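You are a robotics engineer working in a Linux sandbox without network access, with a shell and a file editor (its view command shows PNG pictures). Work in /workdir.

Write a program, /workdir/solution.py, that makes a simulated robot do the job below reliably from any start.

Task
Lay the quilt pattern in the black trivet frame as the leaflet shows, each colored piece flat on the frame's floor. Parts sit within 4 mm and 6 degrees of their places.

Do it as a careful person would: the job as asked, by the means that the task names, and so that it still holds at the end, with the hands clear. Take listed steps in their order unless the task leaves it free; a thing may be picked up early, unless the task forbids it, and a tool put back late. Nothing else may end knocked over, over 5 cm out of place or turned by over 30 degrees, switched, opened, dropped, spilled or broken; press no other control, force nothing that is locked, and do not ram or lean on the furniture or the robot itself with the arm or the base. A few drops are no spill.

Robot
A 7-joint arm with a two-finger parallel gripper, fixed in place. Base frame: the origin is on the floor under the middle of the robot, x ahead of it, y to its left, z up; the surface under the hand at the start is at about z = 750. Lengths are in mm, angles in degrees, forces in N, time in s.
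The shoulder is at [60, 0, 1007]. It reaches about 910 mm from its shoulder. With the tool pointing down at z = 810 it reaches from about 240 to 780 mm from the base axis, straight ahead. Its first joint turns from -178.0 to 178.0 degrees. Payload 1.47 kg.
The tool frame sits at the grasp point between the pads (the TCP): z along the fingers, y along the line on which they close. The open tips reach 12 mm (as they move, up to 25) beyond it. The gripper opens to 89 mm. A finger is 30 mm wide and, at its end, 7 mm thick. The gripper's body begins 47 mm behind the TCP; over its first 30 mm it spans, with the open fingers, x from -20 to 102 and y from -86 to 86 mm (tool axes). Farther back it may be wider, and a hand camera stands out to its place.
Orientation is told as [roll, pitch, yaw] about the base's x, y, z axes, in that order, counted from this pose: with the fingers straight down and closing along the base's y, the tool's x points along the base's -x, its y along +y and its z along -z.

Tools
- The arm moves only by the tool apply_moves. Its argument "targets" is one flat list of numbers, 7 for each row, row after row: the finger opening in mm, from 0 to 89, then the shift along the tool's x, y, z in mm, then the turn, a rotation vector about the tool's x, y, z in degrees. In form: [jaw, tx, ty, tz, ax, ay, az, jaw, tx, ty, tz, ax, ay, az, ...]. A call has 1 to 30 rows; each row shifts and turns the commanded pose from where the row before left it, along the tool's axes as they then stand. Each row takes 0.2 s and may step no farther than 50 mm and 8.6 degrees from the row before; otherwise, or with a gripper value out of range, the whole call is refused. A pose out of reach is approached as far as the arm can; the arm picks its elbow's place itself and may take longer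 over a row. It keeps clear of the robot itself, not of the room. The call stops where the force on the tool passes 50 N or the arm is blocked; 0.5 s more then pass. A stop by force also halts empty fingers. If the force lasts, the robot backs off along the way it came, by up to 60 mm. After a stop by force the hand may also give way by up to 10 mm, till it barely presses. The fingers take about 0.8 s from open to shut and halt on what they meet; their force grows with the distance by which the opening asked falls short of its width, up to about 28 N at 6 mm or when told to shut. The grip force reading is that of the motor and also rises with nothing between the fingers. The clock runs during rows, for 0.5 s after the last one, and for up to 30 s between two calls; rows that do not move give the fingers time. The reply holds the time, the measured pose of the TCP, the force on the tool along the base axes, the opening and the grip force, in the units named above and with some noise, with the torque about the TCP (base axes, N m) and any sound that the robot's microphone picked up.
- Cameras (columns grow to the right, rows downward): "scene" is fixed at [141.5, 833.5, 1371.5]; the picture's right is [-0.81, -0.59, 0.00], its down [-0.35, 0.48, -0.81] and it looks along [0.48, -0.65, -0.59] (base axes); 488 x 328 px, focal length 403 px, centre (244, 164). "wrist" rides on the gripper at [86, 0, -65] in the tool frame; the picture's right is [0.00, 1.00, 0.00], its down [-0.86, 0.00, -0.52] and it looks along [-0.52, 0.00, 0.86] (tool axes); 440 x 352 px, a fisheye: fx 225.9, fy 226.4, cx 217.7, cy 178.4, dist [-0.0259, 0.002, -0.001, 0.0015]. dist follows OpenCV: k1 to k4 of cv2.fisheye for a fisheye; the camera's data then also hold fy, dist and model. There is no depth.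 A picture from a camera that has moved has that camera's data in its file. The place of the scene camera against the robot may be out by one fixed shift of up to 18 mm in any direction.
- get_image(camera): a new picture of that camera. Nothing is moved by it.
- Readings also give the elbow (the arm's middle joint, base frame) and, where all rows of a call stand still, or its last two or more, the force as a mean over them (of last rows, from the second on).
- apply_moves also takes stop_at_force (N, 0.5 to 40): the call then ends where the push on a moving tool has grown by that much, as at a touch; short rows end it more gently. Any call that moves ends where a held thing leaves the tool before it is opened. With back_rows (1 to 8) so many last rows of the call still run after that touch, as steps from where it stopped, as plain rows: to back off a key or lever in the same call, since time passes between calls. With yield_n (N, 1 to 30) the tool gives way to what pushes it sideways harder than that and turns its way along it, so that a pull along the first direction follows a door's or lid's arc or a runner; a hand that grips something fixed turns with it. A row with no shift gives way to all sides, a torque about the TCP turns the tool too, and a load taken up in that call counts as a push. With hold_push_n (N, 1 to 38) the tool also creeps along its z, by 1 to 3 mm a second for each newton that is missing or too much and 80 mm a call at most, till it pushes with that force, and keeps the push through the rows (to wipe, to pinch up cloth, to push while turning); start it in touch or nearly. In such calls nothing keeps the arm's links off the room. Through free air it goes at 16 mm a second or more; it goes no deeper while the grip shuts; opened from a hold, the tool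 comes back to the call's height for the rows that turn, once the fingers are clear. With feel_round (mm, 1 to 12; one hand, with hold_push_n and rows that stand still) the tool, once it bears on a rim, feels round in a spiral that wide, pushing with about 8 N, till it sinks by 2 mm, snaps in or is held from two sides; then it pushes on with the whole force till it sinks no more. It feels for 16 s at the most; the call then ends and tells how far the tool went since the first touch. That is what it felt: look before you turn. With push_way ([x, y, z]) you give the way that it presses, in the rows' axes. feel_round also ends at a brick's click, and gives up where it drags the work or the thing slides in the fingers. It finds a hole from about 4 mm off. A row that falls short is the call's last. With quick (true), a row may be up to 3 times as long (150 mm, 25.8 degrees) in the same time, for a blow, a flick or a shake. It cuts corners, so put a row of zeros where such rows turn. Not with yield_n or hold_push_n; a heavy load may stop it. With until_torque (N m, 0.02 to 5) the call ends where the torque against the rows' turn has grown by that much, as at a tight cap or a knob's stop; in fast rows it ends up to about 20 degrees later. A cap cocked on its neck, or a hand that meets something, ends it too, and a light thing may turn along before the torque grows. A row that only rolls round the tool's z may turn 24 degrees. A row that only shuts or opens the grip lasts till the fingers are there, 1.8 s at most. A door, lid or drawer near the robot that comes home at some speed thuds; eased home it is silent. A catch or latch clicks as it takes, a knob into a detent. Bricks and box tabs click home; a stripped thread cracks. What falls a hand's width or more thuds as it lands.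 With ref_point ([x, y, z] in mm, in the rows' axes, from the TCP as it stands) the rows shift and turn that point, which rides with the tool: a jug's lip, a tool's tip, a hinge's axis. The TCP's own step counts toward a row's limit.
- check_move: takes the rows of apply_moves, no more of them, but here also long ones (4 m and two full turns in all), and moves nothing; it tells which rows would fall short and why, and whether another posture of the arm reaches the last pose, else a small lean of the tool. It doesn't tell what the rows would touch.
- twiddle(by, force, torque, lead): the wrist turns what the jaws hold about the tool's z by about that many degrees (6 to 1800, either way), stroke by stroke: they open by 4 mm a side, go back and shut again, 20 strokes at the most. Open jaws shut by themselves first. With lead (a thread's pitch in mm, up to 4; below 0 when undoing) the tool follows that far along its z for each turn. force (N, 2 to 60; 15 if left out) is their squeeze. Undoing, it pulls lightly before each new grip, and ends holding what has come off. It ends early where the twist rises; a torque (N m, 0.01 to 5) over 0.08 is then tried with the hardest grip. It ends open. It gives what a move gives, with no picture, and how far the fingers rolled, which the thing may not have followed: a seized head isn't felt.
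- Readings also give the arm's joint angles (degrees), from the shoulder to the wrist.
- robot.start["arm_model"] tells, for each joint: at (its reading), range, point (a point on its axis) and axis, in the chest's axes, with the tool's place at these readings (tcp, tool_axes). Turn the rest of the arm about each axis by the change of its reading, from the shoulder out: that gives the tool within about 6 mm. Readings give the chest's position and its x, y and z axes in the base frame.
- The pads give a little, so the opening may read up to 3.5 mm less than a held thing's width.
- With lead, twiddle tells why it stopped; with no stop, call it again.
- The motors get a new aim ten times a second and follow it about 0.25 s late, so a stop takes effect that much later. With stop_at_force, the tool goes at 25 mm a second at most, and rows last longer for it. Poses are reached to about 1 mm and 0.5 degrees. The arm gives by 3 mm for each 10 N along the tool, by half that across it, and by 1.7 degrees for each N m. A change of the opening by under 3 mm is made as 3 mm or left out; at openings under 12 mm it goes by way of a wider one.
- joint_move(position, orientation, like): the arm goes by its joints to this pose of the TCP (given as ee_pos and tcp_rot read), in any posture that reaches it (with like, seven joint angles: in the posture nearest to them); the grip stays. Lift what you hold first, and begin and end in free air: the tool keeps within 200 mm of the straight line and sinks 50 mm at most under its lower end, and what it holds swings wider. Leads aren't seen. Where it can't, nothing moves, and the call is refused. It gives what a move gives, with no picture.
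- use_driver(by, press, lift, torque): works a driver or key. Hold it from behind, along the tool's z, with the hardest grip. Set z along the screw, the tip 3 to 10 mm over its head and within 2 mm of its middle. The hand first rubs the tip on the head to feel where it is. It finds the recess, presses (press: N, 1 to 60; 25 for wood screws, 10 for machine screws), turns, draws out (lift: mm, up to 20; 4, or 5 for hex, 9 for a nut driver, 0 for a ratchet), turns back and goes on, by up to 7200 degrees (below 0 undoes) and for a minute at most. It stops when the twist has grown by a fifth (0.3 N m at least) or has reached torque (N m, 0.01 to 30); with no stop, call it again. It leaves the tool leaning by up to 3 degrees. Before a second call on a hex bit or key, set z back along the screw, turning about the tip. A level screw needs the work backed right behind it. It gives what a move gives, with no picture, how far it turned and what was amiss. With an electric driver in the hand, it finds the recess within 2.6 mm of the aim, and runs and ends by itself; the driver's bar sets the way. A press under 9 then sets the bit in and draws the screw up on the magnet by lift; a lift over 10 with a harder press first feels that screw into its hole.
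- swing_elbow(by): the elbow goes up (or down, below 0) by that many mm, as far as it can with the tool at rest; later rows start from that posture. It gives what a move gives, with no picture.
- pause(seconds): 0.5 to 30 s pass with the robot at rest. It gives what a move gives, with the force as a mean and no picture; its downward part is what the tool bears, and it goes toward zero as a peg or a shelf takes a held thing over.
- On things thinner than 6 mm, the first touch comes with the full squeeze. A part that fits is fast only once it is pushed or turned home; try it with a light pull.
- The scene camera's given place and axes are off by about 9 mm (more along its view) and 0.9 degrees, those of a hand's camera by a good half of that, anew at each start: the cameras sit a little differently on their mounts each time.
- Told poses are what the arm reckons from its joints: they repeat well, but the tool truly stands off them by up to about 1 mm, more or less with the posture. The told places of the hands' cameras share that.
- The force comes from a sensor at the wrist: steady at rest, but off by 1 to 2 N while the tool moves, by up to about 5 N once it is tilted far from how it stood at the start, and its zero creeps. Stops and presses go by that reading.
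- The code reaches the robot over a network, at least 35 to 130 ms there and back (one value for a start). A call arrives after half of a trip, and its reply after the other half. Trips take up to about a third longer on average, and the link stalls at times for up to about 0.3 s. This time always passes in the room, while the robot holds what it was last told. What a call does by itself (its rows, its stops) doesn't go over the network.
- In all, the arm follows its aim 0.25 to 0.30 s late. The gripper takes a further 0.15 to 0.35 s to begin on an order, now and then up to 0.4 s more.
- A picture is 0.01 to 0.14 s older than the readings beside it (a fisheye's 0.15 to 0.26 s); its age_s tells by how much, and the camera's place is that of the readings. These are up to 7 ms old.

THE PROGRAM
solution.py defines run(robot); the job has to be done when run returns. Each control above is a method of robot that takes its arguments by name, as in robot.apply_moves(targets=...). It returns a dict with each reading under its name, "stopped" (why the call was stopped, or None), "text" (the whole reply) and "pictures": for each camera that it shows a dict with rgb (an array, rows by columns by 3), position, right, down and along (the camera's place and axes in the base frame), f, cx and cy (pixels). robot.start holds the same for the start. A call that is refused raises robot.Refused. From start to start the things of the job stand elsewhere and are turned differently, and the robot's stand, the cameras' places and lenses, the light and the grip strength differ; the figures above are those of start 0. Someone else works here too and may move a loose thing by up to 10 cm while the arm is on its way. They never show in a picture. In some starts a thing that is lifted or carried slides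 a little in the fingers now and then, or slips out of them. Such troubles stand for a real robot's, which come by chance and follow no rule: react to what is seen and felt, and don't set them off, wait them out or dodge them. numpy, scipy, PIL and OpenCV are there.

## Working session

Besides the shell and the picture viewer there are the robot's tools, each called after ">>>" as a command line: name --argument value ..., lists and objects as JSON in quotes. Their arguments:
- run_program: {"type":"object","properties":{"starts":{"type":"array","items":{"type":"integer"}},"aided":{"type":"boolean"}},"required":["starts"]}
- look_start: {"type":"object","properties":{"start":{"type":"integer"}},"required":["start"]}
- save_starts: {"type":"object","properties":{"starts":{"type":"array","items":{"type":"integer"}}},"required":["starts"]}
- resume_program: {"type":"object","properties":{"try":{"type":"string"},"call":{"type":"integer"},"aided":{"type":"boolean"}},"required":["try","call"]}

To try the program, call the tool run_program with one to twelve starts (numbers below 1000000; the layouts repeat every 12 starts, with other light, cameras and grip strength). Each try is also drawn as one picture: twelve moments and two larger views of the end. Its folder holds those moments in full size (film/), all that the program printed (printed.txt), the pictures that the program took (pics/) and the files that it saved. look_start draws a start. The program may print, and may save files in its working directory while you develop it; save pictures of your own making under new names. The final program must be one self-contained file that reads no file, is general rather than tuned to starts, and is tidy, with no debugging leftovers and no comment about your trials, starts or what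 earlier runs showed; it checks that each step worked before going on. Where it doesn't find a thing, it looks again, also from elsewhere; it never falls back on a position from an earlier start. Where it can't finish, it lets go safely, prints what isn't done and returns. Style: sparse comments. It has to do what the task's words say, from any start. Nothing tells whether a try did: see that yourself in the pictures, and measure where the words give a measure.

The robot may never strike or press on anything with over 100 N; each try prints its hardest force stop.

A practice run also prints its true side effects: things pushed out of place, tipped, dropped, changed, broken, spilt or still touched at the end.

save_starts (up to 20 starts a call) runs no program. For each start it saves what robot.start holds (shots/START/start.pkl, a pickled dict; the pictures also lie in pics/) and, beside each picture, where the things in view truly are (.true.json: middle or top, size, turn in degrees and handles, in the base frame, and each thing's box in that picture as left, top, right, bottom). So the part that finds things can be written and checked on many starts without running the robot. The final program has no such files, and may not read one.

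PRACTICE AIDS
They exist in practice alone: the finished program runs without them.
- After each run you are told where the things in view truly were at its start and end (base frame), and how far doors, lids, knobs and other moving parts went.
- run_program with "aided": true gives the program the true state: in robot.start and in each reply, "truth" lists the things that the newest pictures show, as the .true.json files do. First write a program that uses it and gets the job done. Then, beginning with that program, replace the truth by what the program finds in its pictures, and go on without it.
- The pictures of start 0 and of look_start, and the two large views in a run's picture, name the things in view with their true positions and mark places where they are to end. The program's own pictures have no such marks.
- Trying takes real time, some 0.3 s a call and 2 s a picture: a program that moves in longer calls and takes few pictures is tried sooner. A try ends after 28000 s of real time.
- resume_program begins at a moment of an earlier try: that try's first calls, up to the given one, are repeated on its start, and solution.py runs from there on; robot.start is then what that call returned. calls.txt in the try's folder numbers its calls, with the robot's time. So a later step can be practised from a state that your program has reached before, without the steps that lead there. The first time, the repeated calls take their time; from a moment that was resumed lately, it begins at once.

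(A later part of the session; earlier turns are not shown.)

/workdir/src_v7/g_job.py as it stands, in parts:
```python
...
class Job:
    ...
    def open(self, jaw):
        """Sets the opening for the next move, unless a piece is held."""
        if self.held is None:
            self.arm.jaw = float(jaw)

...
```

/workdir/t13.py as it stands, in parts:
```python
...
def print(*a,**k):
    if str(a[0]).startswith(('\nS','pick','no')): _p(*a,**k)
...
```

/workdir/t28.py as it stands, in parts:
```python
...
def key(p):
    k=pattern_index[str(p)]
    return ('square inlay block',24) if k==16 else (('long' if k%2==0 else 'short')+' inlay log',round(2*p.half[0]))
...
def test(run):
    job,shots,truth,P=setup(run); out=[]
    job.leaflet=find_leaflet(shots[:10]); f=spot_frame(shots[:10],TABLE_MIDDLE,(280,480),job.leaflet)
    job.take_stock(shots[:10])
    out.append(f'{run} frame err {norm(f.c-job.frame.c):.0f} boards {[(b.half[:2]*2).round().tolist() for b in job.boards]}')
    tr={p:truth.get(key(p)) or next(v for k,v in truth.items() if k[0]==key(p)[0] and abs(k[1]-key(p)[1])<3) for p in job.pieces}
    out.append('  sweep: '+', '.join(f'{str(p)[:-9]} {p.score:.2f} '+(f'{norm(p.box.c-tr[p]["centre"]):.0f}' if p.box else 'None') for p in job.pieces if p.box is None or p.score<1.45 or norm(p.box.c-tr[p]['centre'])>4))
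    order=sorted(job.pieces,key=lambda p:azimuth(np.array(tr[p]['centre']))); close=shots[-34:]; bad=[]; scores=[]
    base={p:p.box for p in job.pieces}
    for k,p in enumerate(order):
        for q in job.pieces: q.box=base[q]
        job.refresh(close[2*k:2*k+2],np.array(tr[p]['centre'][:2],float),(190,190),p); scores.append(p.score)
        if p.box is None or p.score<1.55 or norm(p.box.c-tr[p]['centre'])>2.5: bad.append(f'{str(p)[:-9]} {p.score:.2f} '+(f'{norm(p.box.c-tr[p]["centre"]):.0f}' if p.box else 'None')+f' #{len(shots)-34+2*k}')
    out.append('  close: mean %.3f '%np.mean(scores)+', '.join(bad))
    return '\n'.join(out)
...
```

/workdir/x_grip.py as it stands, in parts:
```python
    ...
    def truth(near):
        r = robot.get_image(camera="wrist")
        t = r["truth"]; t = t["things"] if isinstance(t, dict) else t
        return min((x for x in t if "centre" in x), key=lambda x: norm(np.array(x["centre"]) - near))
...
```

```bash
cd /workdir && ls runs | tail -15; ls runs/031_start30 | head; cat t28.py | tail -5; OMP_NUM_THREADS=1 timeout 300 python3 -c "
import t28
print(t28.test('031_start30'))"; echo rc $?
```

```text
026_start31
026_start32
026_start33
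026_start34
026_start35
027_start30
031_start30
031_start42
031_start44
031_start57
031_start61
031_start64
031_start77
031_start79
031_start83
calls.txt
debug.txt
film
film.png
log.pkl
pics
printed.txt
solution.py
    out.append('  close: mean %.3f '%np.mean(scores)+', '.join(bad))
    return '\n'.join(out)
if __name__=='__main__':
    with mp.Pool(4) as pool:
        for o in pool.map(test,sorted(d[5:] for d in glob.glob('runs/031_start*'))): print(o)
rc 1Traceback (most recent call last):
  File "<string>", line 3, in <module>
    print(t28.test('031_start30'))
          ~~~~~~~~^^^^^^^^^^^^^^^
  File "/workdir/t28.py", line 23, in test
    tr={p:truth.get(key(p)) or next(v for k,v in truth.items() if k[0]==key(p)[0] and abs(k[1]-key(p)[1])<3) for p in job.pieces}
                               ~~~~^^^^^^^^^^^^^^^^^^^^^^^^^^^^^^^^^^^^^^^^^^^^^^^^^^^^^^^^^^^^^^^^^^^^^^^^^
StopIteration
```

```bash
cd /workdir && for s in 30 44 79; do python3 -c "
import re
t=eval(re.search(r'TRUTH (.*)',open('runs/031_start$s/debug.txt').read())[1]); print(len(t),[(k[0][:5],k[1],v['tilt']) for k,v in t.items()])"; done
```

```text
15 [('squar', 24, 0), ('short', 24, 38), ('long ', 40, 90), ('short', 40, 0), ('long ', 56, 14), ('short', 56, 0), ('long ', 72, 0), ('short', 72, 0), ('long ', 88, 0), ('short', 88, 0), ('long ', 104, 0), ('short', 104, 0), ('long ', 120, 9), ('short', 120, 0), ('long ', 136, 0)]
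15 [('squar', 24, 0), ('short', 24, 0), ('long ', 40, 0), ('short', 40, 0), ('long ', 56, 11), ('short', 56, 0), ('long ', 72, 0), ('short', 72, 0), ('long ', 88, 0), ('short', 88, 0), ('long ', 104, 0), ('short', 104, 0), ('long ', 120, 0), ('short', 120, 0), ('long ', 136, 0)]
15 [('squar', 24, 18), ('short', 24, 0), ('long ', 40, 0), ('short', 40, 0), ('long ', 56, 0), ('short', 56, 0), ('long ', 72, 0), ('short', 72, 90), ('long ', 88, 0), ('short', 88, 0), ('long ', 104, 0), ('short', 104, 0), ('long ', 120, 0), ('short', 120, 0), ('long ', 136, 0)]
```

```bash
cd /workdir && python3 - <<'EOF'
s=open('t28.py').read()
s=s.replace("tr={p:truth.get(key(p)) or next(v for k,v in truth.items() if k[0]==key(p)[0] and abs(k[1]-key(p)[1])<3) for p in job.pieces}","tr={p:truth.get(key(p)) or {'centre':p.box.c if p.box else np.zeros(3)} for p in job.pieces}")
s=s.replace("order=sorted(job.pieces,","order=sorted(job.pieces[2:],").replace("shots[-34:]","shots[-30:]").replace("len(shots)-34","len(shots)-30").replace("Pool(4)","Pool(2)")
open('t28.py','w').write(s)
EOF
time OMP_NUM_THREADS=1 OPENBLAS_NUM_THREADS=1 python3 t28.py
```

```text
031_start30 frame err 3 boards [[252.0, 250.0], [248.0, 246.0]]
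  sweep: cream 104 1.05 None, cream 88 1.05 None
  close: mean 1.704 teal 56 1.55 1 #43
031_start42 frame err 3 boards [[252.0, 250.0], [250.0, 250.0]]
  sweep: 
  close: mean 1.657 teal 56 1.64 3 #43
031_start44 frame err 0 boards [[250.0, 250.0], [254.0, 252.0]]
  sweep: orange 136 1.43 0, cream 104 1.38 1
  close: mean 1.688 orange 136 1.35 1 #27, green 104 1.64 3 #35
031_start57 frame err 1 boards [[253.0, 250.0], [254.0, 250.0]]
  sweep: teal 56 1.77 5
  close: mean 1.746 orange 120 1.47 1 #41
031_start61 frame err 5 boards [[252.0, 250.0], [250.0, 248.0]]
  sweep: cream 104 1.31 1, cream 88 1.44 1
  close: mean 1.719 orange 120 1.50 1 #41, cream 104 1.27 0 #47
031_start64 frame err 2 boards [[254.0, 250.0], [253.0, 251.0]]
  sweep: 
  close: mean 1.742 
031_start77 frame err 1 boards [[252.0, 246.0], [250.0, 250.0]]
  sweep: teal 40 1.21 3
  close: mean 1.699 green 120 1.42 1 #31, orange 120 1.44 1 #41
031_start79 frame err 54 boards [[252.0, 250.0], [250.0, 250.0]]
  sweep: teal 56 1.87 6
  close: mean 1.736 
031_start83 frame err 5 boards [[252.0, 248.0], [252.0, 250.0]]
  sweep: teal 56 1.78 5
  close: mean 1.651 orange 120 1.28 1 #41
real	1m41.397s
user	2m52.331s
sys	0m10.543s
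```

```bash
cd /workdir && wc -l src/*.py && cat src/b_eye.py
```

```text
  124 src/a_geom.py
  293 src/b_eye.py
  144 src/c_arm.py
  175 src/d_find.py
  140 src/e_pieces.py
  191 src/f_plan.py
  532 src/g_job.py
 1599 total
def tool_axes(reading):
    return Rotation.from_euler("xyz", reading["tcp_rot"], degrees=True).as_matrix() @ DOWN


def picture_axes(picture):
    u, _, vt = np.linalg.svd(np.array([picture[k] for k in ("right", "down", "along")], float).T)
    return u @ vt


class Camera:
    """The fisheye on the hand; `error` corrects its stated mount (mm, degrees)."""

    def __init__(self, start):
        picture, R = start["pictures"]["wrist"], tool_axes(start)
        self.at = R.T @ (np.array(picture["position"]) - start["ee_pos"])
        self.axes = R.T @ picture_axes(picture)
        self.error, self.whites = np.zeros(6), []
        self.f = np.array([picture["f"], picture["fy"]])
        self.middle = np.array([picture["cx"], picture["cy"]])
        self.dist = np.array(picture["dist"], float)
        self.size = np.array(picture["rgb"].shape[1::-1])
        pixels = np.stack(np.meshgrid(*map(np.arange, self.size)), -1)
        xy = (pixels - self.middle) / self.f
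        r = np.maximum(np.linalg.norm(xy, axis=-1), 1e-9)
        angles = np.linspace(0, 1.4, 300)
        theta = np.interp(r, self.bend(angles), angles)
        self.rays = np.dstack([xy * (np.sin(theta) / r)[..., None], np.cos(theta)])
        self.lit = np.linalg.norm(pixels - self.size / 2, axis=-1) < 0.535 * self.size[0]

    def bend(self, theta):
        return theta * np.polyval([*self.dist[::-1], 1], theta ** 2)

    def pixels(self, q):
        r = np.maximum(np.hypot(q[..., 0], q[..., 1]), 1e-9)
        theta = np.minimum(np.arctan2(r, q[..., 2]), 1.4)
        return q[..., :2] * (self.bend(theta) / r)[..., None] * self.f + self.middle


# Per colour: (hue, saturation) from a lit top to a shaded side, spread, and brightness against the table's.
PALETTE = {
    "purple": ((-62, 0.09), (-57, 0.24), 0.020, (0.0, 1.4)),
    "orange": ((54, 0.20), (56, 0.43), 0.020, (0.15, 2.0)),
    "green": ((155, 0.075), (136, 0.26), 0.022, (0.0, 1.4)),
    "cream": ((73, 0.058), (68, 0.12), 0.012, (0.3, 3.0)),
    "blue": ((-108, 0.11), (-104, 0.33), 0.020, (0.0, 1.4)),
    "pink": ((20, 0.08), (30, 0.175), 0.014, (0.3, 3.0)),
    "teal": ((-146, 0.08), (-149, 0.27), 0.020, (0.0, 1.4)),
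    "yellow": ((77, 0.17), (74, 0.39), 0.022, (0.15, 2.4)),
    "red": ((32, 0.195), (35, 0.58), 0.020, (0.0, 1.2)),
    "board": ((46, 0.06), (48, 0.15), 0.014, (0.0, 0.8)),
    "grey": ((-125, 0.012), (55, 0.02), 0.013, (0.0, 3.0)),
}
COLOURS = list(PALETTE)


def table_colour(shot, rgb):
    """The grey table's colour in a picture; its steady cast tells it from the boards."""
    earlier, coarse = shot.camera.whites, np.s_[::4, ::4]
    white = np.median(earlier, 0) if earlier else np.array([0, 0, 110.0])
    seen, spots = cv2.blur(rgb, (5, 5))[coarse].reshape(-1, 3), shot.on_plane(TABLE, coarse).reshape(-1, 3)
    cast = np.log(seen[:, [0, 2]] / seen[:, 1:2])
    ok = shot.sees(spots) & (np.hypot(spots[:, 0] - 550, spots[:, 1] - 90) < 480) & (spots[:, 0] < 800)
    ok &= (np.abs(cast - white[:2]) < (0.1 if len(earlier) > 2 else 0.2)).all(1) & (seen.max(1) < 245)
    if ok.sum() > 150:
        ok &= seen[:, 1] > 0.6 * np.percentile(seen[ok, 1], 90)
        white = np.median(np.c_[cast, seen[:, 1]][ok], 0)
        earlier.append(white)
    return np.exp([white[0], 0, white[1]]) * white[2]


def colour_labels(shot):
    """Each pixel's colour and brightness, with the table as the reference for white."""
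    rgb = cv2.GaussianBlur(shot.rgb, (0, 0), 0.8) + 0.5
    r, g, b = np.moveaxis(rgb / table_colour(shot, rgb).astype(np.float32), -1, 0)
    total = r + g + b
    u, v, light = (r - g) / total / 2 ** 0.5, (r + g - 2 * b) / total / 6 ** 0.5, total / 3
    grain = (0.35 / rgb.mean(2)) ** 2
    costs = []
    for *ends, spread, (dim, bright) in PALETTE.values():
        (u0, v0), (u1, v1) = [(s * float(np.cos(np.radians(h))), s * float(np.sin(np.radians(h)))) for h, s in ends]
        du, dv = u1 - u0, v1 - v0
        t = np.clip(((u - u0) * du + (v - v0) * dv) / (du * du + dv * dv), 0, 1)
        off = (u - u0 - t * du) ** 2 + (v - v0 - t * dv) ** 2
        costs.append(off / (spread ** 2 + grain) + ((light - np.clip(light, dim, bright)) / 0.08) ** 2)
    return np.where(shot.camera.lit, np.argmin(costs, 0), -1).astype(np.int8), light


class Shot:
    """One picture of the hand camera with the pose that it was taken from."""

    def __init__(self, camera, picture, reading):
        self.camera = camera
        self.rgb = picture["rgb"].astype(np.float32)
        self.p = np.array(reading["ee_pos"], float)
        self.R = picture_axes(picture) @ camera.axes.T
        self.jaw = reading["gripper_width"]
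        self.hand = [b.carried(self.p, self.R) for b in hand_boxes(self.jaw)]
        self.grey = self.rgb.mean(2)
        self.masked_for = self.free = None
        self.labels, self.light = colour_labels(self)

    def mask(self, colour):
        return self.labels == COLOURS.index(colour)

    @property
    def eye(self):
        return self.p + self.R @ (self.camera.at + self.camera.error[:3])

    @property
    def axes(self):
        return self.R @ self.camera.axes @ turn(self.camera.error[3:])

    @property
    def unmasked(self):
        """Every third pixel's freedom from the hand and the lens's rim."""
        if self.masked_for is not self.camera.error:
            rays = self.camera.rays[1::3, 1::3]
            free = self.sees(self.eye + rays.reshape(-1, 3) @ self.axes.T * 400)
            self.masked_for, self.free = self.camera.error, free.reshape(rays.shape[:2]).astype(np.float32)
        return self.free

    def project(self, points):
        return self.camera.pixels((points - self.eye) @ self.axes)

    def on_plane(self, z, where=np.s_[:]):
        d = self.camera.rays[where] @ self.axes.T
        return self.eye + d * ((z - self.eye[2]) / np.minimum(d[..., 2:], -1e-3))

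    def sees(self, points, others=(), margin=1.5, border=4):
        uv, size, eye = self.project(points), self.camera.size, self.eye
        ok = ((uv > border) & (uv < size - 1 - border)).all(-1)
        ok &= np.linalg.norm(uv - size / 2, axis=-1) < 0.535 * size[0] - border
        for box in [b.grown(margin) for b in self.hand] + list(others):
            ok[ok] = ~box.blocks(eye, points[ok])
        return ok


def sample(image, uv):
    uv = np.asarray(uv, np.float32)
    if uv.size == 0:
        return np.zeros(uv.shape[:-1] + image.shape[2:], np.float32)
    grid = uv if uv.ndim == 3 else uv[:, None]
    if len(grid) > 30000:
        return np.concatenate([sample(image, part) for part in np.array_split(uv, 2)])
    values = cv2.remap(image, grid, None, cv2.INTER_LINEAR, borderMode=cv2.BORDER_REPLICATE)
    return values.reshape(uv.shape[:-1] + image.shape[2:])


def normals(shot, points, along, outward):
    """Pixels of edge points, and the edge's normal in the picture on the `outward` side."""
    uv = shot.project(points)
    t = unit(shot.project(points + 0.3 * along) - uv)
    n = np.stack([t[:, 1], -t[:, 0]], -1)
    side = ((shot.project(points + 0.3 * outward) - uv) * n).sum(-1)
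    return uv, n * np.where(side < 0, -1, 1)[:, None]


def profiles(image, uv, n, steps):
    line = uv[:, None] + n[:, None] * steps[:, None]
    t = np.stack([-n[:, 1], n[:, 0]], -1)[:, None]
    return sum(sample(image, line + k * t) for k in (-1.5, -0.5, 0.5, 1.5)) / 4


def peak(strength, steps, weight):
    """Place and height of each row's best local maximum."""
    a, b, c = strength[:, :-2], strength[:, 1:-1], strength[:, 2:]
    score = np.where((b >= a) & (b > c), b * weight[..., 1:-1], 0)
    rows, k = np.arange(len(b)), score.argmax(1)
    a, b, c = a[rows, k], b[rows, k], c[rows, k]
    shift = np.clip(0.5 * (a - c) / np.minimum(a - 2 * b + c, -1e-6), -1, 1)
    return steps[k + 1] + shift * (steps[1] - steps[0]), np.where(score[rows, k] > 0, b, 0)


def slope(profile):
    """Smoothed change per pixel along profiles sampled at half pixels; three samples shorter at each end."""
    p = profile
    return (p[:, 6:] - p[:, :-6] + 2 * (p[:, 5:-1] - p[:, 1:-5]) + 1.5 * (p[:, 4:-2] - p[:, 2:-4])) / 8.5


class Marks:
    """Edge points of a model (in its own axes) with the pixels where a picture shows them."""

    def __init__(self, shot, points, uv, n, weight):
        self.shot, self.points, self.uv, self.n, self.weight = shot, points, uv, n, weight

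    def misses(self, box):
        return ((self.shot.project(box.world(self.points)) - self.uv) * self.n).sum(-1)


def robust_step(misses, weight, prior, sigma, scale):
    """One reweighted Gauss-Newton step; `prior` is how far the state is from its expected value."""
    count = len(sigma)
    r = misses(np.zeros(count))
    J = np.stack([(misses(0.02 * e) - r) / 0.02 for e in np.eye(count)], -1)
    d, stiff = np.zeros(count), 1 / np.asarray(sigma, float) ** 2
    for _ in range(5):
        w = weight / (1 + ((r + J @ d) / scale) ** 2) ** 2
        H = (J.T * w) @ J + np.diag(stiff)
        d = -np.linalg.solve(H, J.T @ (w * r) + stiff * prior)
    return d, np.sqrt(np.diag(np.linalg.inv(H)))


def box_edges(box, shot):
    """Points on a box's visible edges: place, direction, outward side, on the outline or not, narrowest face (px)."""
    eye, rows = box.local(shot.eye), []
    for k in range(3):
        a, b = (k + 1) % 3, (k + 2) % 3
        A, B, T = np.eye(3)[[a, b, k]]
        t = np.linspace(-1, 1, int(np.clip(box.half[k] / 2, 4, 16)))[:, None] * (box.half[k] - 2.2)
        for sa, sb in ((1, 1), (1, -1), (-1, 1), (-1, -1)):
            shows_a, shows_b = sa * eye[a] > box.half[a], sb * eye[b] > box.half[b]
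            if shows_a or shows_b:
                da, db = A * sa * box.half[a], B * sb * box.half[b]
                across = [-2 * db if shows_a else -2 * da, -2 * da if shows_b else -2 * db]
                out = A * sa if shows_a and shows_b else A * sa + B * sb
                rest = np.r_[T, out, across[0], across[1], shows_a != shows_b]
                ray = np.abs(eye - da - db)
                normal = unit(A * sa + B * sb if shows_a and shows_b else A * sa * ray[b] + B * sb * ray[a])
                rounded = da + db + 0.9 * normal - (A * sa + B * sb)
                rows.append(np.c_[rounded + t * T, np.tile(rest, (len(t), 1))])
    rows = np.vstack(rows) if rows else np.zeros((0, 16))
    points = box.world(rows[:, :3])
    uv, n = normals(shot, points, rows[:, 3:6] @ box.R.T, rows[:, 6:9] @ box.R.T)
    widths = [np.abs(((shot.project(points + rows[:, k:k + 3] @ box.R.T) - uv) * n).sum(1)) for k in (9, 12)]
    return rows[:, :3], uv, n, rows[:, 15] > 0, np.minimum(*widths)


def unobscured(shot, points, uv, n, others):
    """Edge points that are seen with some room on both sides of the edge."""
    step = (shot.axes[:, :2] @ n.T).T * (np.linalg.norm(points - shot.eye, axis=1) * 3 / shot.camera.f[0])[:, None]
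    points = points + 3 * unit(shot.eye - points)
    seen = shot.sees(np.vstack([points + step, points - step]), others, margin=1.0)
    return seen[:len(uv)] & seen[len(uv):]


def piece_marks(shot, box, colour, others, reach):
    """Beyond a reach of 3 px the outline is sought in the colour labels, within it in the picture's edges."""
    points, uv, n, outline, width = box_edges(box, shot)
    ok = unobscured(shot, box.world(points), uv, n, others) & (outline if reach > 3 else outline | (width > 3))
    points, uv, n, outline, width = points[ok], uv[ok], n[ok], outline[ok], width[ok]
    steps = np.arange(-reach - 2, reach + 2.1, 0.5)
    near = np.exp(-0.5 * (steps[3:-3] / (0.6 * reach)) ** 2)
    if not len(points):
        return Marks(shot, points, uv, n, np.zeros(0))
    if reach > 3:
        inside = cv2.blur(shot.mask(colour).astype(np.float32), (3, 3))
        shift, height = peak(-slope(profiles(inside, uv, n, steps)), steps[3:-3], near)
        weight = (height > 0.12) * 1.0
    else:
        change = slope(profiles(shot.rgb, uv, n, steps))
        grey = change.mean(-1, keepdims=True)
        strength = np.linalg.norm(grey + 2.0 * (change - grey), axis=-1)
        shift, height = peak(strength, steps[3:-3], near)
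        weight = np.clip((height - 3) / 12, 0, 1) * np.where((width > 0.8) & (width < 3), 0.15, 1)
    return Marks(shot, points, uv + n * shift[:, None], n, weight)


def fit_box(box, colour, shots, others, sigma, reaches=(9, 6, 4, 2.5, 2, 1.5), expected=None):
    """Fits a piece to the pictures; sigma is the play of its place and turn along its own axes."""
    expected = expected or box
    others = [o for o in others if o.distance(box.c) < box.half.max() + 40]
    for reach in reaches:
        marks = [piece_marks(shot, box, colour, others, reach) for shot in shots]
        weight = np.concatenate([m.weight for m in marks])
        if np.count_nonzero(weight) < 6:
            return box, 0.0
        step, _ = robust_step(lambda d: np.concatenate([m.misses(box.stepped(d)) for m in marks]),
                              weight, box.offset_from(expected), sigma, max(0.8, 0.6 * reach))
        box = box.stepped(step)
    misses = np.concatenate([m.misses(box) for m in marks])
    return box, float(np.mean((weight > 0) * np.exp(-0.5 * (misses / 0.6) ** 2)))


def overlap(box, colour, shots, others):
    """Shares of the box's image that show the colour, and of the colour around it that the box leaves out."""
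    hit = area = stray = 0
    others = [o for o in others if o.distance(box.c) < box.half.max() + 50]
    for shot in shots:
        uv = shot.project(box.world(np.vstack([SIGNS, SIGNS * [0, 1, 1]]) * (box.half + 7)))
        lo, hi = [np.clip(e, 0, shot.camera.size).astype(int) for e in (uv.min(0), uv.max(0) + 1)]
        where, eye = np.s_[lo[1]:hi[1]:2, lo[0]:hi[0]:2], shot.eye
        rays = shot.camera.rays[where].reshape(-1, 3) @ shot.axes.T
        ok = (box.grown(7).entry(eye, rays) < np.inf) & shot.camera.lit[where].ravel()
        rays, shown = rays[ok], shot.mask(colour)[where].ravel()[ok]
        depth = box.grown(-1).entry(eye, rays)
        inner, outer = depth < np.inf, box.grown(1.5).entry(eye, rays) == np.inf
        for other in [b.grown(1.5) for b in shot.hand] + [o.grown(0.5) for o in others]:
            meets = other.entry(eye, rays)
            inner &= meets > depth
            if other.half.max() < 80:
                outer &= meets == np.inf
        hit, area, stray = hit + np.sum(inner & shown), area + np.sum(inner), stray + np.sum(outer & shown)
    return hit / max(area, 8), stray / max(hit, 1)
```

```bash
cd /workdir && cat src/a_geom.py src/c_arm.py
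```

```text
"""Lays the log cabin quilt pattern in the trivet frame, in the leaflet's order."""
import functools
import itertools

import cv2
import numpy as np
from scipy.spatial.transform import Rotation

X, Y, Z = np.eye(3)
DOWN = np.diag([-1.0, 1.0, -1.0])
SHOULDER = np.array([60.0, 0.0, 1007.0])

TABLE = 750.0
THICK = 12.7


def turn(v):
    return cv2.Rodrigues(np.radians(np.asarray(v, float)))[0]


def rz(angle):
    return turn(Z * angle)


def rotvec(R):
    return Rotation.from_matrix(R).as_rotvec(degrees=True)


def norm(v):
    return float(np.linalg.norm(v))


def unit(v):
    return v / np.maximum(np.linalg.norm(v, axis=-1, keepdims=True), 1e-9)


def heading(v):
    return float(np.degrees(np.arctan2(v[1], v[0])))


def wrap(angle, period=360.0):
    return (angle + period / 2) % period - period / 2


def angle_between(a, b):
    return float(np.degrees(np.arccos(np.clip(unit(a) @ unit(b), -1, 1))))


SIGNS = np.array([[x, y, z] for x in (-1, 1) for y in (-1, 1) for z in (-1, 1)], float)


class Box:
    """A cuboid: middle c, axes R (as columns) and half sizes."""

    def __init__(self, c, R, half):
        self.c, self.R, self.half = np.array(c, float), np.array(R, float), np.array(half, float)

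    def world(self, points):
        return points @ self.R.T + self.c

    def local(self, points):
        return (points - self.c) @ self.R

    def grown(self, by):
        return Box(self.c, self.R, self.half + by)

    def carried(self, p, R):
        return Box(p + R @ self.c, R @ self.R, self.half)

    def seen_from(self, p, R):
        return Box(R.T @ (self.c - p), R.T @ self.R, self.half)

    def stepped(self, d):
        return Box(self.c + self.R @ d[:3], self.R @ turn(d[3:6]), self.half)

    def offset_from(self, other):
        return np.r_[other.local(self.c), rotvec(other.R.T @ self.R)]

    def distance(self, points):
        q = np.abs(self.local(points)) - self.half
        return np.linalg.norm(np.maximum(q, 0), axis=-1) + np.minimum(q.max(-1), 0)

    def entry(self, origin, rays):
        """How many of its own lengths each ray runs before it meets the box; infinite for a miss."""
        o, d = self.local(origin), rays @ self.R
        d = np.where(np.abs(d) < 1e-9, 1e-9, d)
        a, b = (-self.half - o) / d, (self.half - o) / d
        near, far = np.minimum(a, b).max(-1), np.maximum(a, b).min(-1)
        return np.where((near < far) & (far > 0), near, np.inf)

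    def blocks(self, origin, points):
        return self.entry(origin, points - origin) < 1

    @property
    def rise(self):
        return float(np.abs(self.R[2]) @ self.half)

    @property
    def yaw(self):
        return heading(self.R[:, 0])

    @property
    def tilt(self):
        return float(np.degrees(np.arccos(min(1.0, abs(self.R[2, 2])))))


def span(x, y, z):
    lo, hi = np.sort([x, y, z], axis=1).T
    return Box((lo + hi) / 2, np.eye(3), (hi - lo) / 2)


def tip_length(jaw):
    return float(np.interp(jaw, [0, 16, 24, 32, 50, 70, 89], [24.6, 25.25, 25.2, 24.8, 23.0, 18.8, 12.4]))


def hand_boxes(jaw):
    """Finger ends, finger roots, knuckles, links and body in the tool frame."""
    tip, inner = tip_length(jaw), jaw / 2
    parts = [(15, (inner, inner + 7), (tip - 20, tip)), (15, (inner, inner + 14.3), (tip - 50, tip - 7.6)),
             (19, (inner - 1, inner + 27), (tip - 70, tip - 43)), (19, (8, 52 + 0.39 * jaw), (-85, tip - 62))]
    boxes = [span((-x, x), np.multiply(y, side), z) for x, y, z in parts for side in (-1, 1)]
    return boxes + [span((-24, 24), (-56, 56), (-100, -45)), span((-38, 38), (-50, 50), (-160, -75))]




def azimuth(p):
    return heading(p - SHOULDER)


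def polar(radius, angle, z):
    return SHOULDER * [1, 1, 0] + rz(angle) @ [radius, 0, z]


def radius(p):
    return norm((p - SHOULDER)[:2])


def attitude(p, R):
    """The tool's lean (a rotation vector) and spin against the arm's plane; at spin 180 the camera is outermost."""
    local = rz(-azimuth(p)) @ R
    lean = unit(np.cross(-Z, local[:, 2])) * angle_between(-Z, local[:, 2])
    return lean, heading((turn(-lean) @ local @ DOWN)[:, 0]) % 360


def posed(p, outward=0.0, spin=180.0):
    return p, rz(azimuth(p)) @ turn(-Y * outward) @ rz(spin) @ DOWN


def spins(p, yaw):
    """The two spins that set the tool's x along a heading, the one farther from the last joint's stop first."""
    return sorted(((yaw - azimuth(p) + k) % 360 for k in (0, 180)), key=lambda a: abs(a - 180))


def wrist_straight(p, R):
    """Leaning outward near the robot straightens the wrist, where the arm follows badly."""
    lean = attitude(p, R)[0]
    return -lean[1] > max((radius(p) - 330) / 9, 5) and abs(lean[0]) < 20


def reach_left(p, R):
    q = R.T @ (SHOULDER - p) + Z * 246.8
    return 648.9 - np.hypot(np.hypot(q[0], q[1]) - 76, q[2])


def reachable(p, R, spare=6.0):
    return reach_left(p, R) > spare and radius(p) > 260 and 18 < attitude(p, R)[1] < 342


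def between(a, b, step=45.0):
    """Poses from a to b that never take the last joint across its stop."""
    (lean_a, spin_a), (lean_b, spin_b) = attitude(*a), attitude(*b)
    swing = abs(spin_b - spin_a + azimuth(b[0]) - azimuth(a[0])) + norm(lean_b - lean_a)

    def pose(t):
        p = a[0] + (b[0] - a[0]) * t
        return p, rz(azimuth(p)) @ turn(lean_a + (lean_b - lean_a) * t) @ rz(spin_a + (spin_b - spin_a) * t) @ DOWN

    for count in itertools.count(int(np.ceil(max(norm(b[0] - a[0]) / step, swing / 7, 1)))):
        poses = [pose(k / count) for k in range(1, count + 1)]
        if all(norm(rotvec(R.T @ Q)) < 8.4 for (_, R), (_, Q) in zip([a] + poses, poses)):
            return poses


class Arm:
    """Moves the tool through absolute poses; `aim` is the pose last asked for, `pose` the one measured."""

    def __init__(self, robot):
        self.robot, self.camera = robot, Camera(robot.start)
        self.reading = robot.start
        self.aim, self.jaw = self.pose, 89.0

    @property
    def pose(self):
        return np.array(self.reading["ee_pos"], float), tool_axes(self.reading)

    @property
    def width(self):
        return self.reading["gripper_width"]

    @property
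    def force(self):
        return np.array(self.reading["contact_force"], float)

    @property
    def squeezing(self):
        return self.reading["grip_force"] > 6

    def follow(self, poses, rest=0, **options):
        """Returns False if the move was stopped."""
        rows, (p, R) = [], self.aim
        for q, Q in poses:
            rows.append([self.jaw, *(R.T @ (q - p)), *rotvec(R.T @ Q)])
            p, R = q, Q
        rows += [[self.jaw, 0, 0, 0, 0, 0, 0]] * rest
        for k in range(0, len(rows), 30):
            self.reading = self.robot.apply_moves(targets=np.ravel(rows[k:k + 30]).tolist(), **options)
            if self.reading["stopped"]:
                self.aim = self.pose
                return False
        self.aim = (p, R)
        if norm(self.pose[0] - p) > 8:
            self.aim = self.pose
        return True

    def go(self, *waypoints, step=45.0, rest=0, **options):
        legs = zip((self.aim, *waypoints), waypoints)
        return self.follow([pose for a, b in legs for pose in between(a, b, step)], rest, **options)

    def shift(self, by, **options):
        return self.go((self.aim[0] + by, self.aim[1]), **options)

    def correct(self, goal, within=0.5, tries=3, **options):
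        """Takes out what the joints' friction has left between the tool and the goal."""
        for _ in range(tries):
            p, R = self.pose
            miss, twist = goal[0] - p, rotvec(goal[1] @ R.T)
            if np.abs(miss).max() < within and np.abs(twist).max() < 0.6 * within:
                break
            if not self.go((self.aim[0] + 0.8 * miss, turn(0.8 * twist) @ self.aim[1]), **options):
                return False
        return True

    def grip(self, jaw, rest=1):
        self.jaw = float(np.clip(jaw, 0, 89))
        self.follow([], rest)
        return self.width

    def pinch(self, width):
        """Closes in stages and no farther than it takes: shut hard on a poor bite, the fingers jump off."""
        for past in (-1.6, 2.2, 5.4):
            if not -1.5 < self.grip(width - past) - width < 2.8 or self.reading["grip_force"] > 12:
                break
        return self.squeezing and abs(self.width - width) < 2

    def unfold(self, pose):
        """Goes to a pose by the joints, with the elbow up."""
        p, R = pose
        angles = Rotation.from_matrix(R @ DOWN).as_euler("xyz", degrees=True)
        like = [azimuth(p), 0, 0, 110, 0, 70, 180 - attitude(p, R)[1]]
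        try:
            self.reading = self.robot.joint_move(position=p.tolist(), orientation=angles.tolist(), like=like)
            self.aim = self.pose
        except self.robot.Refused:
            self.go(pose)

    def look(self):
        return Shot(self.camera, self.robot.get_image(camera="wrist")["pictures"]["wrist"], self.reading)
```

```bash
cd /workdir && cat src/d_find.py src/e_pieces.py
```

```text
CELL = 2.0
FLOOR, RIM, INNER, OUTER = 6.0, 12.0, 76.5, 85.0


def in_view(shot, points, others):
    """A quicker `sees` for many points; it leaves out flat angles and points with the others behind them too."""
    rays = unit(points - shot.eye)
    seen = (sample(shot.unmasked, (shot.project(points) - 1) / 3) > 0.99) & (rays[..., 2] < -0.45)
    for box in others:
        seen[seen] = box.entry(shot.eye, rays[seen]) > (TABLE - shot.eye[2]) / rays[seen][:, 2]
    return seen


def top_view(shots, image, middle, extent, z, others=()):
    """Grid points at height z, the mean of image(shot) at each, and how many pictures see it."""
    axes = [m + np.arange(-e, e + 1, CELL) for m, e in zip(middle, extent)]
    grid = np.stack(np.meshgrid(*axes, [z], indexing="ij"), -1)[:, :, 0]
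    total = count = 0
    for shot in shots:
        seen = in_view(shot, grid, others)
        total, count = total + seen * sample(image(shot).astype(np.float32), shot.project(grid)), count + seen
    return grid, total / np.maximum(count, 1), count


def blobs(grid, mask, least):
    """Bounding rectangles (middle, heading, length, width) of a top view's patches of at least that area."""
    count, labels, stats, _ = cv2.connectedComponentsWithStats(mask.astype(np.uint8))
    for k in range(1, count):
        if stats[k, cv2.CC_STAT_AREA] * CELL ** 2 >= least:
            middle, (a, b), angle = cv2.minAreaRect(grid[labels == k][:, :2].astype(np.float32))
            yield np.array(middle), angle + (90 if b > a else 0), max(a, b) + CELL, min(a, b) + CELL


def opened(mask, size):
    return cv2.morphologyEx(mask.astype(np.uint8), cv2.MORPH_OPEN, np.ones((size, size), np.uint8))


def frame_at(xy, yaw):
    """The frame's own axes have their origin on the table under its middle."""
    return Box([xy[0], xy[1], TABLE], rz(yaw), [OUTER, OUTER, RIM])


def frame_parts(frame):
    wall = span((INNER, OUTER - 1), (1 - OUTER, OUTER - 1), (0, RIM))
    floor = span((-INNER, INNER), (-INNER, INNER), (0, FLOOR))
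    return [floor.carried(frame.c, frame.R)] + [wall.carried(frame.c, frame.R @ rz(90 * k)) for k in range(4)]


def spot_frame(shots, middle, extent, others=()):
    """The best match of a square border, dark or in the outer logs' colours, with lighter table around it."""
    def dark(shot):
        value = np.where(shot.mask("grey"), np.clip((0.68 - shot.light) / 0.15, -1, 1), -1)
        return np.where(shot.mask("purple") | shot.mask("orange"), 1, value)

    grid, value, _ = top_view(shots, dark, middle, np.add(extent, 130), TABLE + RIM, others)
    offsets = np.stack(np.meshgrid(*[np.arange(-136, 137, CELL)] * 2, indexing="ij"), -1)
    best = (-np.inf, None)
    for yaw in range(0, 90, 3):
        ring = np.abs(offsets @ rz(yaw)[:2, :2]).max(-1)
        rim, around = (ring > 70) & (ring < 84), (ring > 86) & (ring < 96)
        kernel = (rim / rim.sum() - around / around.sum()).astype(np.float32)
        score = cv2.filter2D(value.astype(np.float32), -1, kernel, borderType=cv2.BORDER_CONSTANT)[65:-65, 65:-65]
        k = np.unravel_index(score.argmax(), score.shape)
        best = max(best, (score[k], frame_at(grid[65:, 65:][k], yaw)), key=lambda b: b[0])
    return best[1]


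# Edges of the frame's wall: distance from the middle, height, range of view slopes, brighter side, least contrast.
FRAME_EDGES = [
    (84.45, 10.6, (-0.73, -0.04), 1, 3.0),
    (83.2, 12.3, (-1.7, -0.73), 1, 3.0),
    (84.5, 0.0, (0.1, 2.0), 1, 3.0),
    (77.2, 12.1, (-1.3, -0.35), 1, 1.2),
    (75.9, 6.3, (-1.3, -0.35), -1, 1.2),
]


def frame_marks(shot, frame, others, reach):
    outward = np.repeat([X, Y, -X, -Y], 36, 0)
    along = np.cross(Z, outward)
    steps, eye, parts = np.arange(-reach - 2, reach + 2.1, 0.5), frame.local(shot.eye), []
    for half, z, (low, high), sign, least in FRAME_EDGES[:5 if reach < 3 else 3]:
        points = outward * half + along * np.tile(np.linspace(5 - half, half - 5, 36), 4)[:, None] + Z * z
        view = ((eye - points) * outward).sum(1) / (eye[2] - z)
        uv, n = normals(shot, frame.world(points), along @ frame.R.T, outward @ frame.R.T)
        ok = (view > low) & (view < high) & unobscured(shot, frame.world(points), uv, n, others)
        if ok.any():
            points, uv, n = points[ok], uv[ok], n[ok]
            near = np.exp(-0.5 * (steps[3:-3] / reach) ** 2)
            shift, height = peak(sign * slope(profiles(shot.grey, uv, n, steps)), steps[3:-3], near)
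            parts.append((points, uv + n * shift[:, None], n, (height > least) * (1.0 if least > 2 else 0.5)))
    empty = (np.zeros((0, 3)), np.zeros((0, 2)), np.zeros((0, 2)), np.zeros(0))
    return Marks(shot, *map(np.concatenate, zip(empty, *parts)))


def quilt_marks(shot, frame, laid, others, reach):
    """Edges of the frame and of the pieces laid in it, all in the frame's axes."""
    boxes = [piece.home(frame) for piece in laid]
    parts = [frame_marks(shot, frame, boxes + others, reach)]
    for piece, box in zip(laid, boxes):
        hiding = [b for b in boxes + frame_parts(frame)[1:] if b is not box and b.distance(box.c) < 70]
        parts.append(piece_marks(shot, box, piece.colour, hiding + others, reach))
        parts[-1].points = frame.local(box.world(parts[-1].points))
    return Marks(shot, *(np.concatenate([getattr(m, k) for m in parts]) for k in ("points", "uv", "n", "weight")))


def fit_frame(frame, shots, laid=(), others=(), calibrate=False, reaches=(9, 5, 2.5, 2, 1.5)):
    """Fits the frame, and if asked the camera's mount; also gives the worst picture's share of edges met."""
    camera = shots[0].camera
    play = [6, 6, 6, 0.7, 0.7, 0.7] if calibrate else []
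    for reach in reaches:
        marks = [quilt_marks(shot, frame, laid, list(others), reach) for shot in shots]
        weight, error = np.concatenate([m.weight for m in marks]), camera.error
        if np.count_nonzero(weight) < 20:
            return frame, 0.0

        def misses(d):
            camera.error = error + d[3:] if calibrate else error
            moved = frame_at(frame.c[:2] + d[:2], frame.yaw + d[2])
            return np.concatenate([m.misses(moved) for m in marks])

        prior = np.r_[0, 0, 0, error[:len(play)]]
        d, spread = robust_step(misses, weight, prior, [10, 10, 5] + play, 0.3 + 0.3 * reach)
        misses(d)
        frame = frame_at(frame.c[:2] + d[:2], frame.yaw + d[2])
    shares = [np.mean((np.abs(m.misses(frame)) < 1) & (m.weight > 0)) for m in marks if len(m.weight) > 15]
    return frame, min(shares, default=0.0) * (spread[:2].max() < 1.0)


TABLE_MIDDLE, TABLE_EXTENT = (600, 90), (350, 580)


def find_boards(shots):
    grid, share, count = top_view(shots, lambda s: s.mask("board"), TABLE_MIDDLE, TABLE_EXTENT, TABLE + 8)
    mask = cv2.morphologyEx(opened((share > 0.55) & (count > 1), 4), cv2.MORPH_CLOSE, np.ones((11, 11), np.uint8))
    return [Box([*middle, TABLE + 4], rz(yaw), [length / 2, width / 2, 4])
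            for middle, yaw, length, width in blobs(grid, mask, 8000)]


def find_leaflet(shots):
    """The standing leaflet as a slab, from features that neighbouring pictures see well above the table."""
    sift, features, points = cv2.SIFT_create(), [], []
    for shot in shots:
        keys, words = sift.detectAndCompute(shot.grey.astype(np.uint8), shot.camera.lit.astype(np.uint8))
        uv = np.array([k.pt for k in keys]).reshape(-1, 2)
        features.append((shot.eye, unit(sample(shot.camera.rays.astype(np.float32), uv)) @ shot.axes.T, words))
    for (eye_a, rays_a, words_a), (eye_b, rays_b, words_b) in zip(features, features[1:]):
        if min(len(rays_a), len(rays_b)) < 2:
            continue
        for best, second in cv2.BFMatcher().knnMatch(words_a, words_b, k=2):
            rays = np.stack([rays_a[best.queryIdx], -rays_b[best.trainIdx]], 1)
            depths = np.linalg.lstsq(rays, eye_b - eye_a, rcond=None)[0]
            if best.distance < 0.85 * second.distance and depths.min() > 80 and norm(rays @ depths + eye_a - eye_b) < 3:
                points.append(eye_a + rays[:, 0] * depths[0])
    points = np.array([p for p in points if 30 < p[2] - TABLE < 400 and radius(p) < 1100]).reshape(-1, 3)
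    if len(points) < 12:
        return []
    best, random = np.zeros(len(points), bool), np.random.default_rng(0)
    for a, b, c in points[random.integers(len(points), size=(1500, 3))]:
        n = unit(np.cross(b - a, c - a))
        close = np.abs((points - a) @ n) < 5
        if 0.1 < abs(n[2]) < 0.8 and close.sum() > best.sum():
            best = close
    if best.sum() < 12:
        return []
    middle = points[best].mean(0)
    n = np.linalg.svd(points[best] - middle, full_matrices=False)[2][2]
    n = n * np.sign(n[2])
    across = unit(np.cross(Z, n))
    R = np.stack([across, np.cross(n, across), n], 1)
    sideways = (points[best] - middle) @ across
    foot = (TABLE - middle[2]) / R[2, 1]
    return [span((sideways.min() - 30, sideways.max() + 30), (foot - 5, foot + 360), (-40, 3)).carried(middle, R)]


WIDE, SLACK = 16.0, 0.4


class Piece:
    """`place` is its middle in the frame, `way` the heading of its length there, `box` where it was last seen.

    Beside a roomy piece's place the frame is still empty enough for the fingers.
    """

    def __init__(self, colour, length, width, place, way):
        self.colour, self.half = colour, np.array([length, width, THICK]) / 2
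        self.place, self.way = np.array([*place, FLOOR + THICK / 2]), way
        self.place[1 - way // 90] += SLACK * np.sign(place[1 - way // 90])
        self.roomy = colour not in ("yellow", "red")
        self.box, self.score, self.laid, self.proud = None, 0.0, False, False

    def __str__(self):
        return f"{self.colour} {2 * self.half[0]:.0f} mm piece"

    def home(self, frame):
        return Box(frame.world(self.place), frame.R @ rz(self.way), self.half)

    def outward(self, frame):
        """The way across the piece to the nearer wall; none for the middle one."""
        across = 1 - self.way // 90
        return frame.R[:, across] * np.sign(self.place[across])


def pattern():
    """The leaflet's pieces in its order, from the outside in; x is its right and y its top."""
    pieces = []
    for k, colour in enumerate(COLOURS[:8]):
        length, out = 152 - WIDE * k, 68 - WIDE * (k // 2)
        if k % 2 == 0:
            places = (0, out), (-out, -8)
        else:
            places = (8, -out), (out, 0)
        pieces += [Piece(colour, length, WIDE, places[0], 0), Piece(colour, length - WIDE, WIDE, places[1], 90)]
    return pieces + [Piece("red", 24, 24, (0, 0), 0)]


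def upright(box):
    """The same cuboid with its z axis up, or with its y axis up if it lies on its side."""
    k = 2 if abs(box.R[2, 2]) > 0.3 else 1
    return box if box.R[2, k] > 0 else Box(box.c, box.R * [1, -1, -1], box.half)


def judge(box, colour, shots, others, sigma=(8, 8, 6, 15, 10, 15), **options):
    box, edges = fit_box(box, colour, shots, others, sigma, **options)
    filled, stray = overlap(box, colour, shots, others)
    return edges + filled - 1.5 * stray - 0.1 * max(0, TABLE - 2 - (box.c[2] - box.rise)), upright(box)


def doubt(box, colour, shots, hiding, others):
    """How far the pictures are from showing the colour up to both ends of the box and no farther."""
    local = np.array(list(itertools.product(box.half[0] + [-9, -6, -3, 5, 8, 11], (-4, 0, 4), (-3, 0, 3))))
    inside, total = local[:, 0] < box.half[0], 0
    for points in (box.world(local), box.world(-local)):
        right = count = 0
        for shot in shots:
            past = shot.sees(points, hiding) & (box.grown(1.5).entry(shot.eye, points - shot.eye) == np.inf)
            seen = np.array([inside & shot.sees(points, others), ~inside & past])
            shown = sample(shot.mask(colour).astype(np.float32), shot.project(points)) > 0.5
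            right, count = right + (seen & (shown == inside)).sum(1), count + seen.sum(1)
        total += 1 - ((right + 0.5) / (count + 1)).min()
    return total


def levelled(box, colour, shots, others, level, lengthwise=5, **options):
    """The best pose near the box that lies level on a surface of that height."""
    k = 1 + int(np.abs(box.R[2, 1:]).argmax())
    box = Box([*box.c[:2], level + box.half[k]], rz(box.yaw) @ turn(X * 90 * (k == 1)), box.half)
    sigma = np.full(6, 0.02)
    sigma[[0, 3 - k, 3 + k]] = lengthwise, 5, 5
    return judge(box, colour, shots, others, sigma, **options)


def settled(score, box, colour, shots, others, levels):
    """Prefers a pose that lies level on one of these heights where the pictures allow it."""
    level = min(levels, key=lambda z: abs(z + 7 - box.c[2]))
    flat = levelled(box, colour, shots, others, level, reaches=(2.5, 2, 1.5))
    return flat[1] if flat[0] > score - 0.12 else box


def closest(shots, box, count):
    """The pictures that show most of a box's length, the nearest first."""
    line = box.world(np.outer(np.linspace(-1, 1, 5), X * box.half[0]))
    ranked = [(s.sees(line, border=12).sum(), -norm(s.eye - box.c), k) for k, s in enumerate(shots)]
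    return [shots[k] for seen, _, k in sorted(ranked, reverse=True)[:count] if seen > 2]


def hull(shots, colour, guess, others):
    """Middle, heading and pitch of the space round a guess that every picture sees in the colour."""
    axes = [np.arange(-h, h + 1, 2.5) for h in guess.half + [8, 5, 0]]
    local = np.stack(np.meshgrid(*axes), -1).reshape(-1, 3)
    points, yes, no = guess.world(local), 0, 0
    for shot in shots:
        seen = in_view(shot, points, others)
        shown = sample(opened(shot.mask(colour), 3).astype(np.float32), shot.project(points)) > 0.5
        yes, no = yes + (seen & shown), no + (seen & ~shown)
    local = local[(yes > 1) & (yes > 4 * no)]
    if len(local) < 30:
        return None
    yaw, pitch = np.degrees(np.arctan(np.polyfit(local[:, 0], local[:, 1:], 1)[0])) * (guess.half[0] > 26)
    return guess.world(local.mean(0)), guess.yaw + yaw, -pitch


def best_pose(piece, point, yaw, pitch, shots, others):
    """Tries the ways in which a piece can lie, flat, on its side or propped on an edge."""
    starts = [(0, pitch, roll) for roll in (0, 90, 35, -35)]
    if piece.half[0] < 30:
        starts += [(0, pitch + sign * 350 / piece.half[0] / 1.3, roll) for sign in (1, -1) for roll in (0, 90)]
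    if piece.half[0] < 13:
        starts += [(0, pitch, roll) for pitch in (18, -18) for roll in (22, -22)]
        starts += [(90, 0, 0), (90, 0, 90), (0, 90, 0), (90, 90, 0)]
    boxes = [Box(point, rz(yaw + spin) @ turn(Y * pitch) @ turn(X * roll), piece.half) for spin, pitch, roll in starts]
    return max((judge(box, piece.colour, shots, others) for box in boxes), key=lambda fit: fit[0])


def sightings(pieces, shots, middle, extent, hiding, others, wanted=None):
    """Scored poses, each with its pictures, for pieces of one colour, from every patch of that colour."""
    colour, found, mask = pieces[0].colour, [], False
    for z in (13, 24):
        grid, share, count = top_view(shots, lambda s: opened(s.mask(colour), 3), middle, extent, TABLE + z, hiding)
        mask = mask | opened((share > 0.6) & (count > 1), 3)
    for xy, yaw, length, width in blobs(grid, mask, 110):
        guess = Box([*xy, TABLE + 19], rz(yaw), [length / 2, width / 2, 27])
        near = closest(shots, guess, 4)
        solid = hull(near, colour, guess, hiding) if width < 60 and length < 190 else None
        for piece in pieces if solid else []:
            lack = 2 * piece.half[0] - length
            shifts = [0] if -26 < lack < 22 else []
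            if piece is wanted and 14 < lack < piece.half[0] * 1.5:
                shifts += [-lack / 2, lack / 2]
            for shift in shifts:
                point = solid[0] + rz(solid[1]) @ turn(Y * solid[2]) @ X * shift
                found.append((piece, *best_pose(piece, point, *solid[1:], near, others), near))
    return found
```

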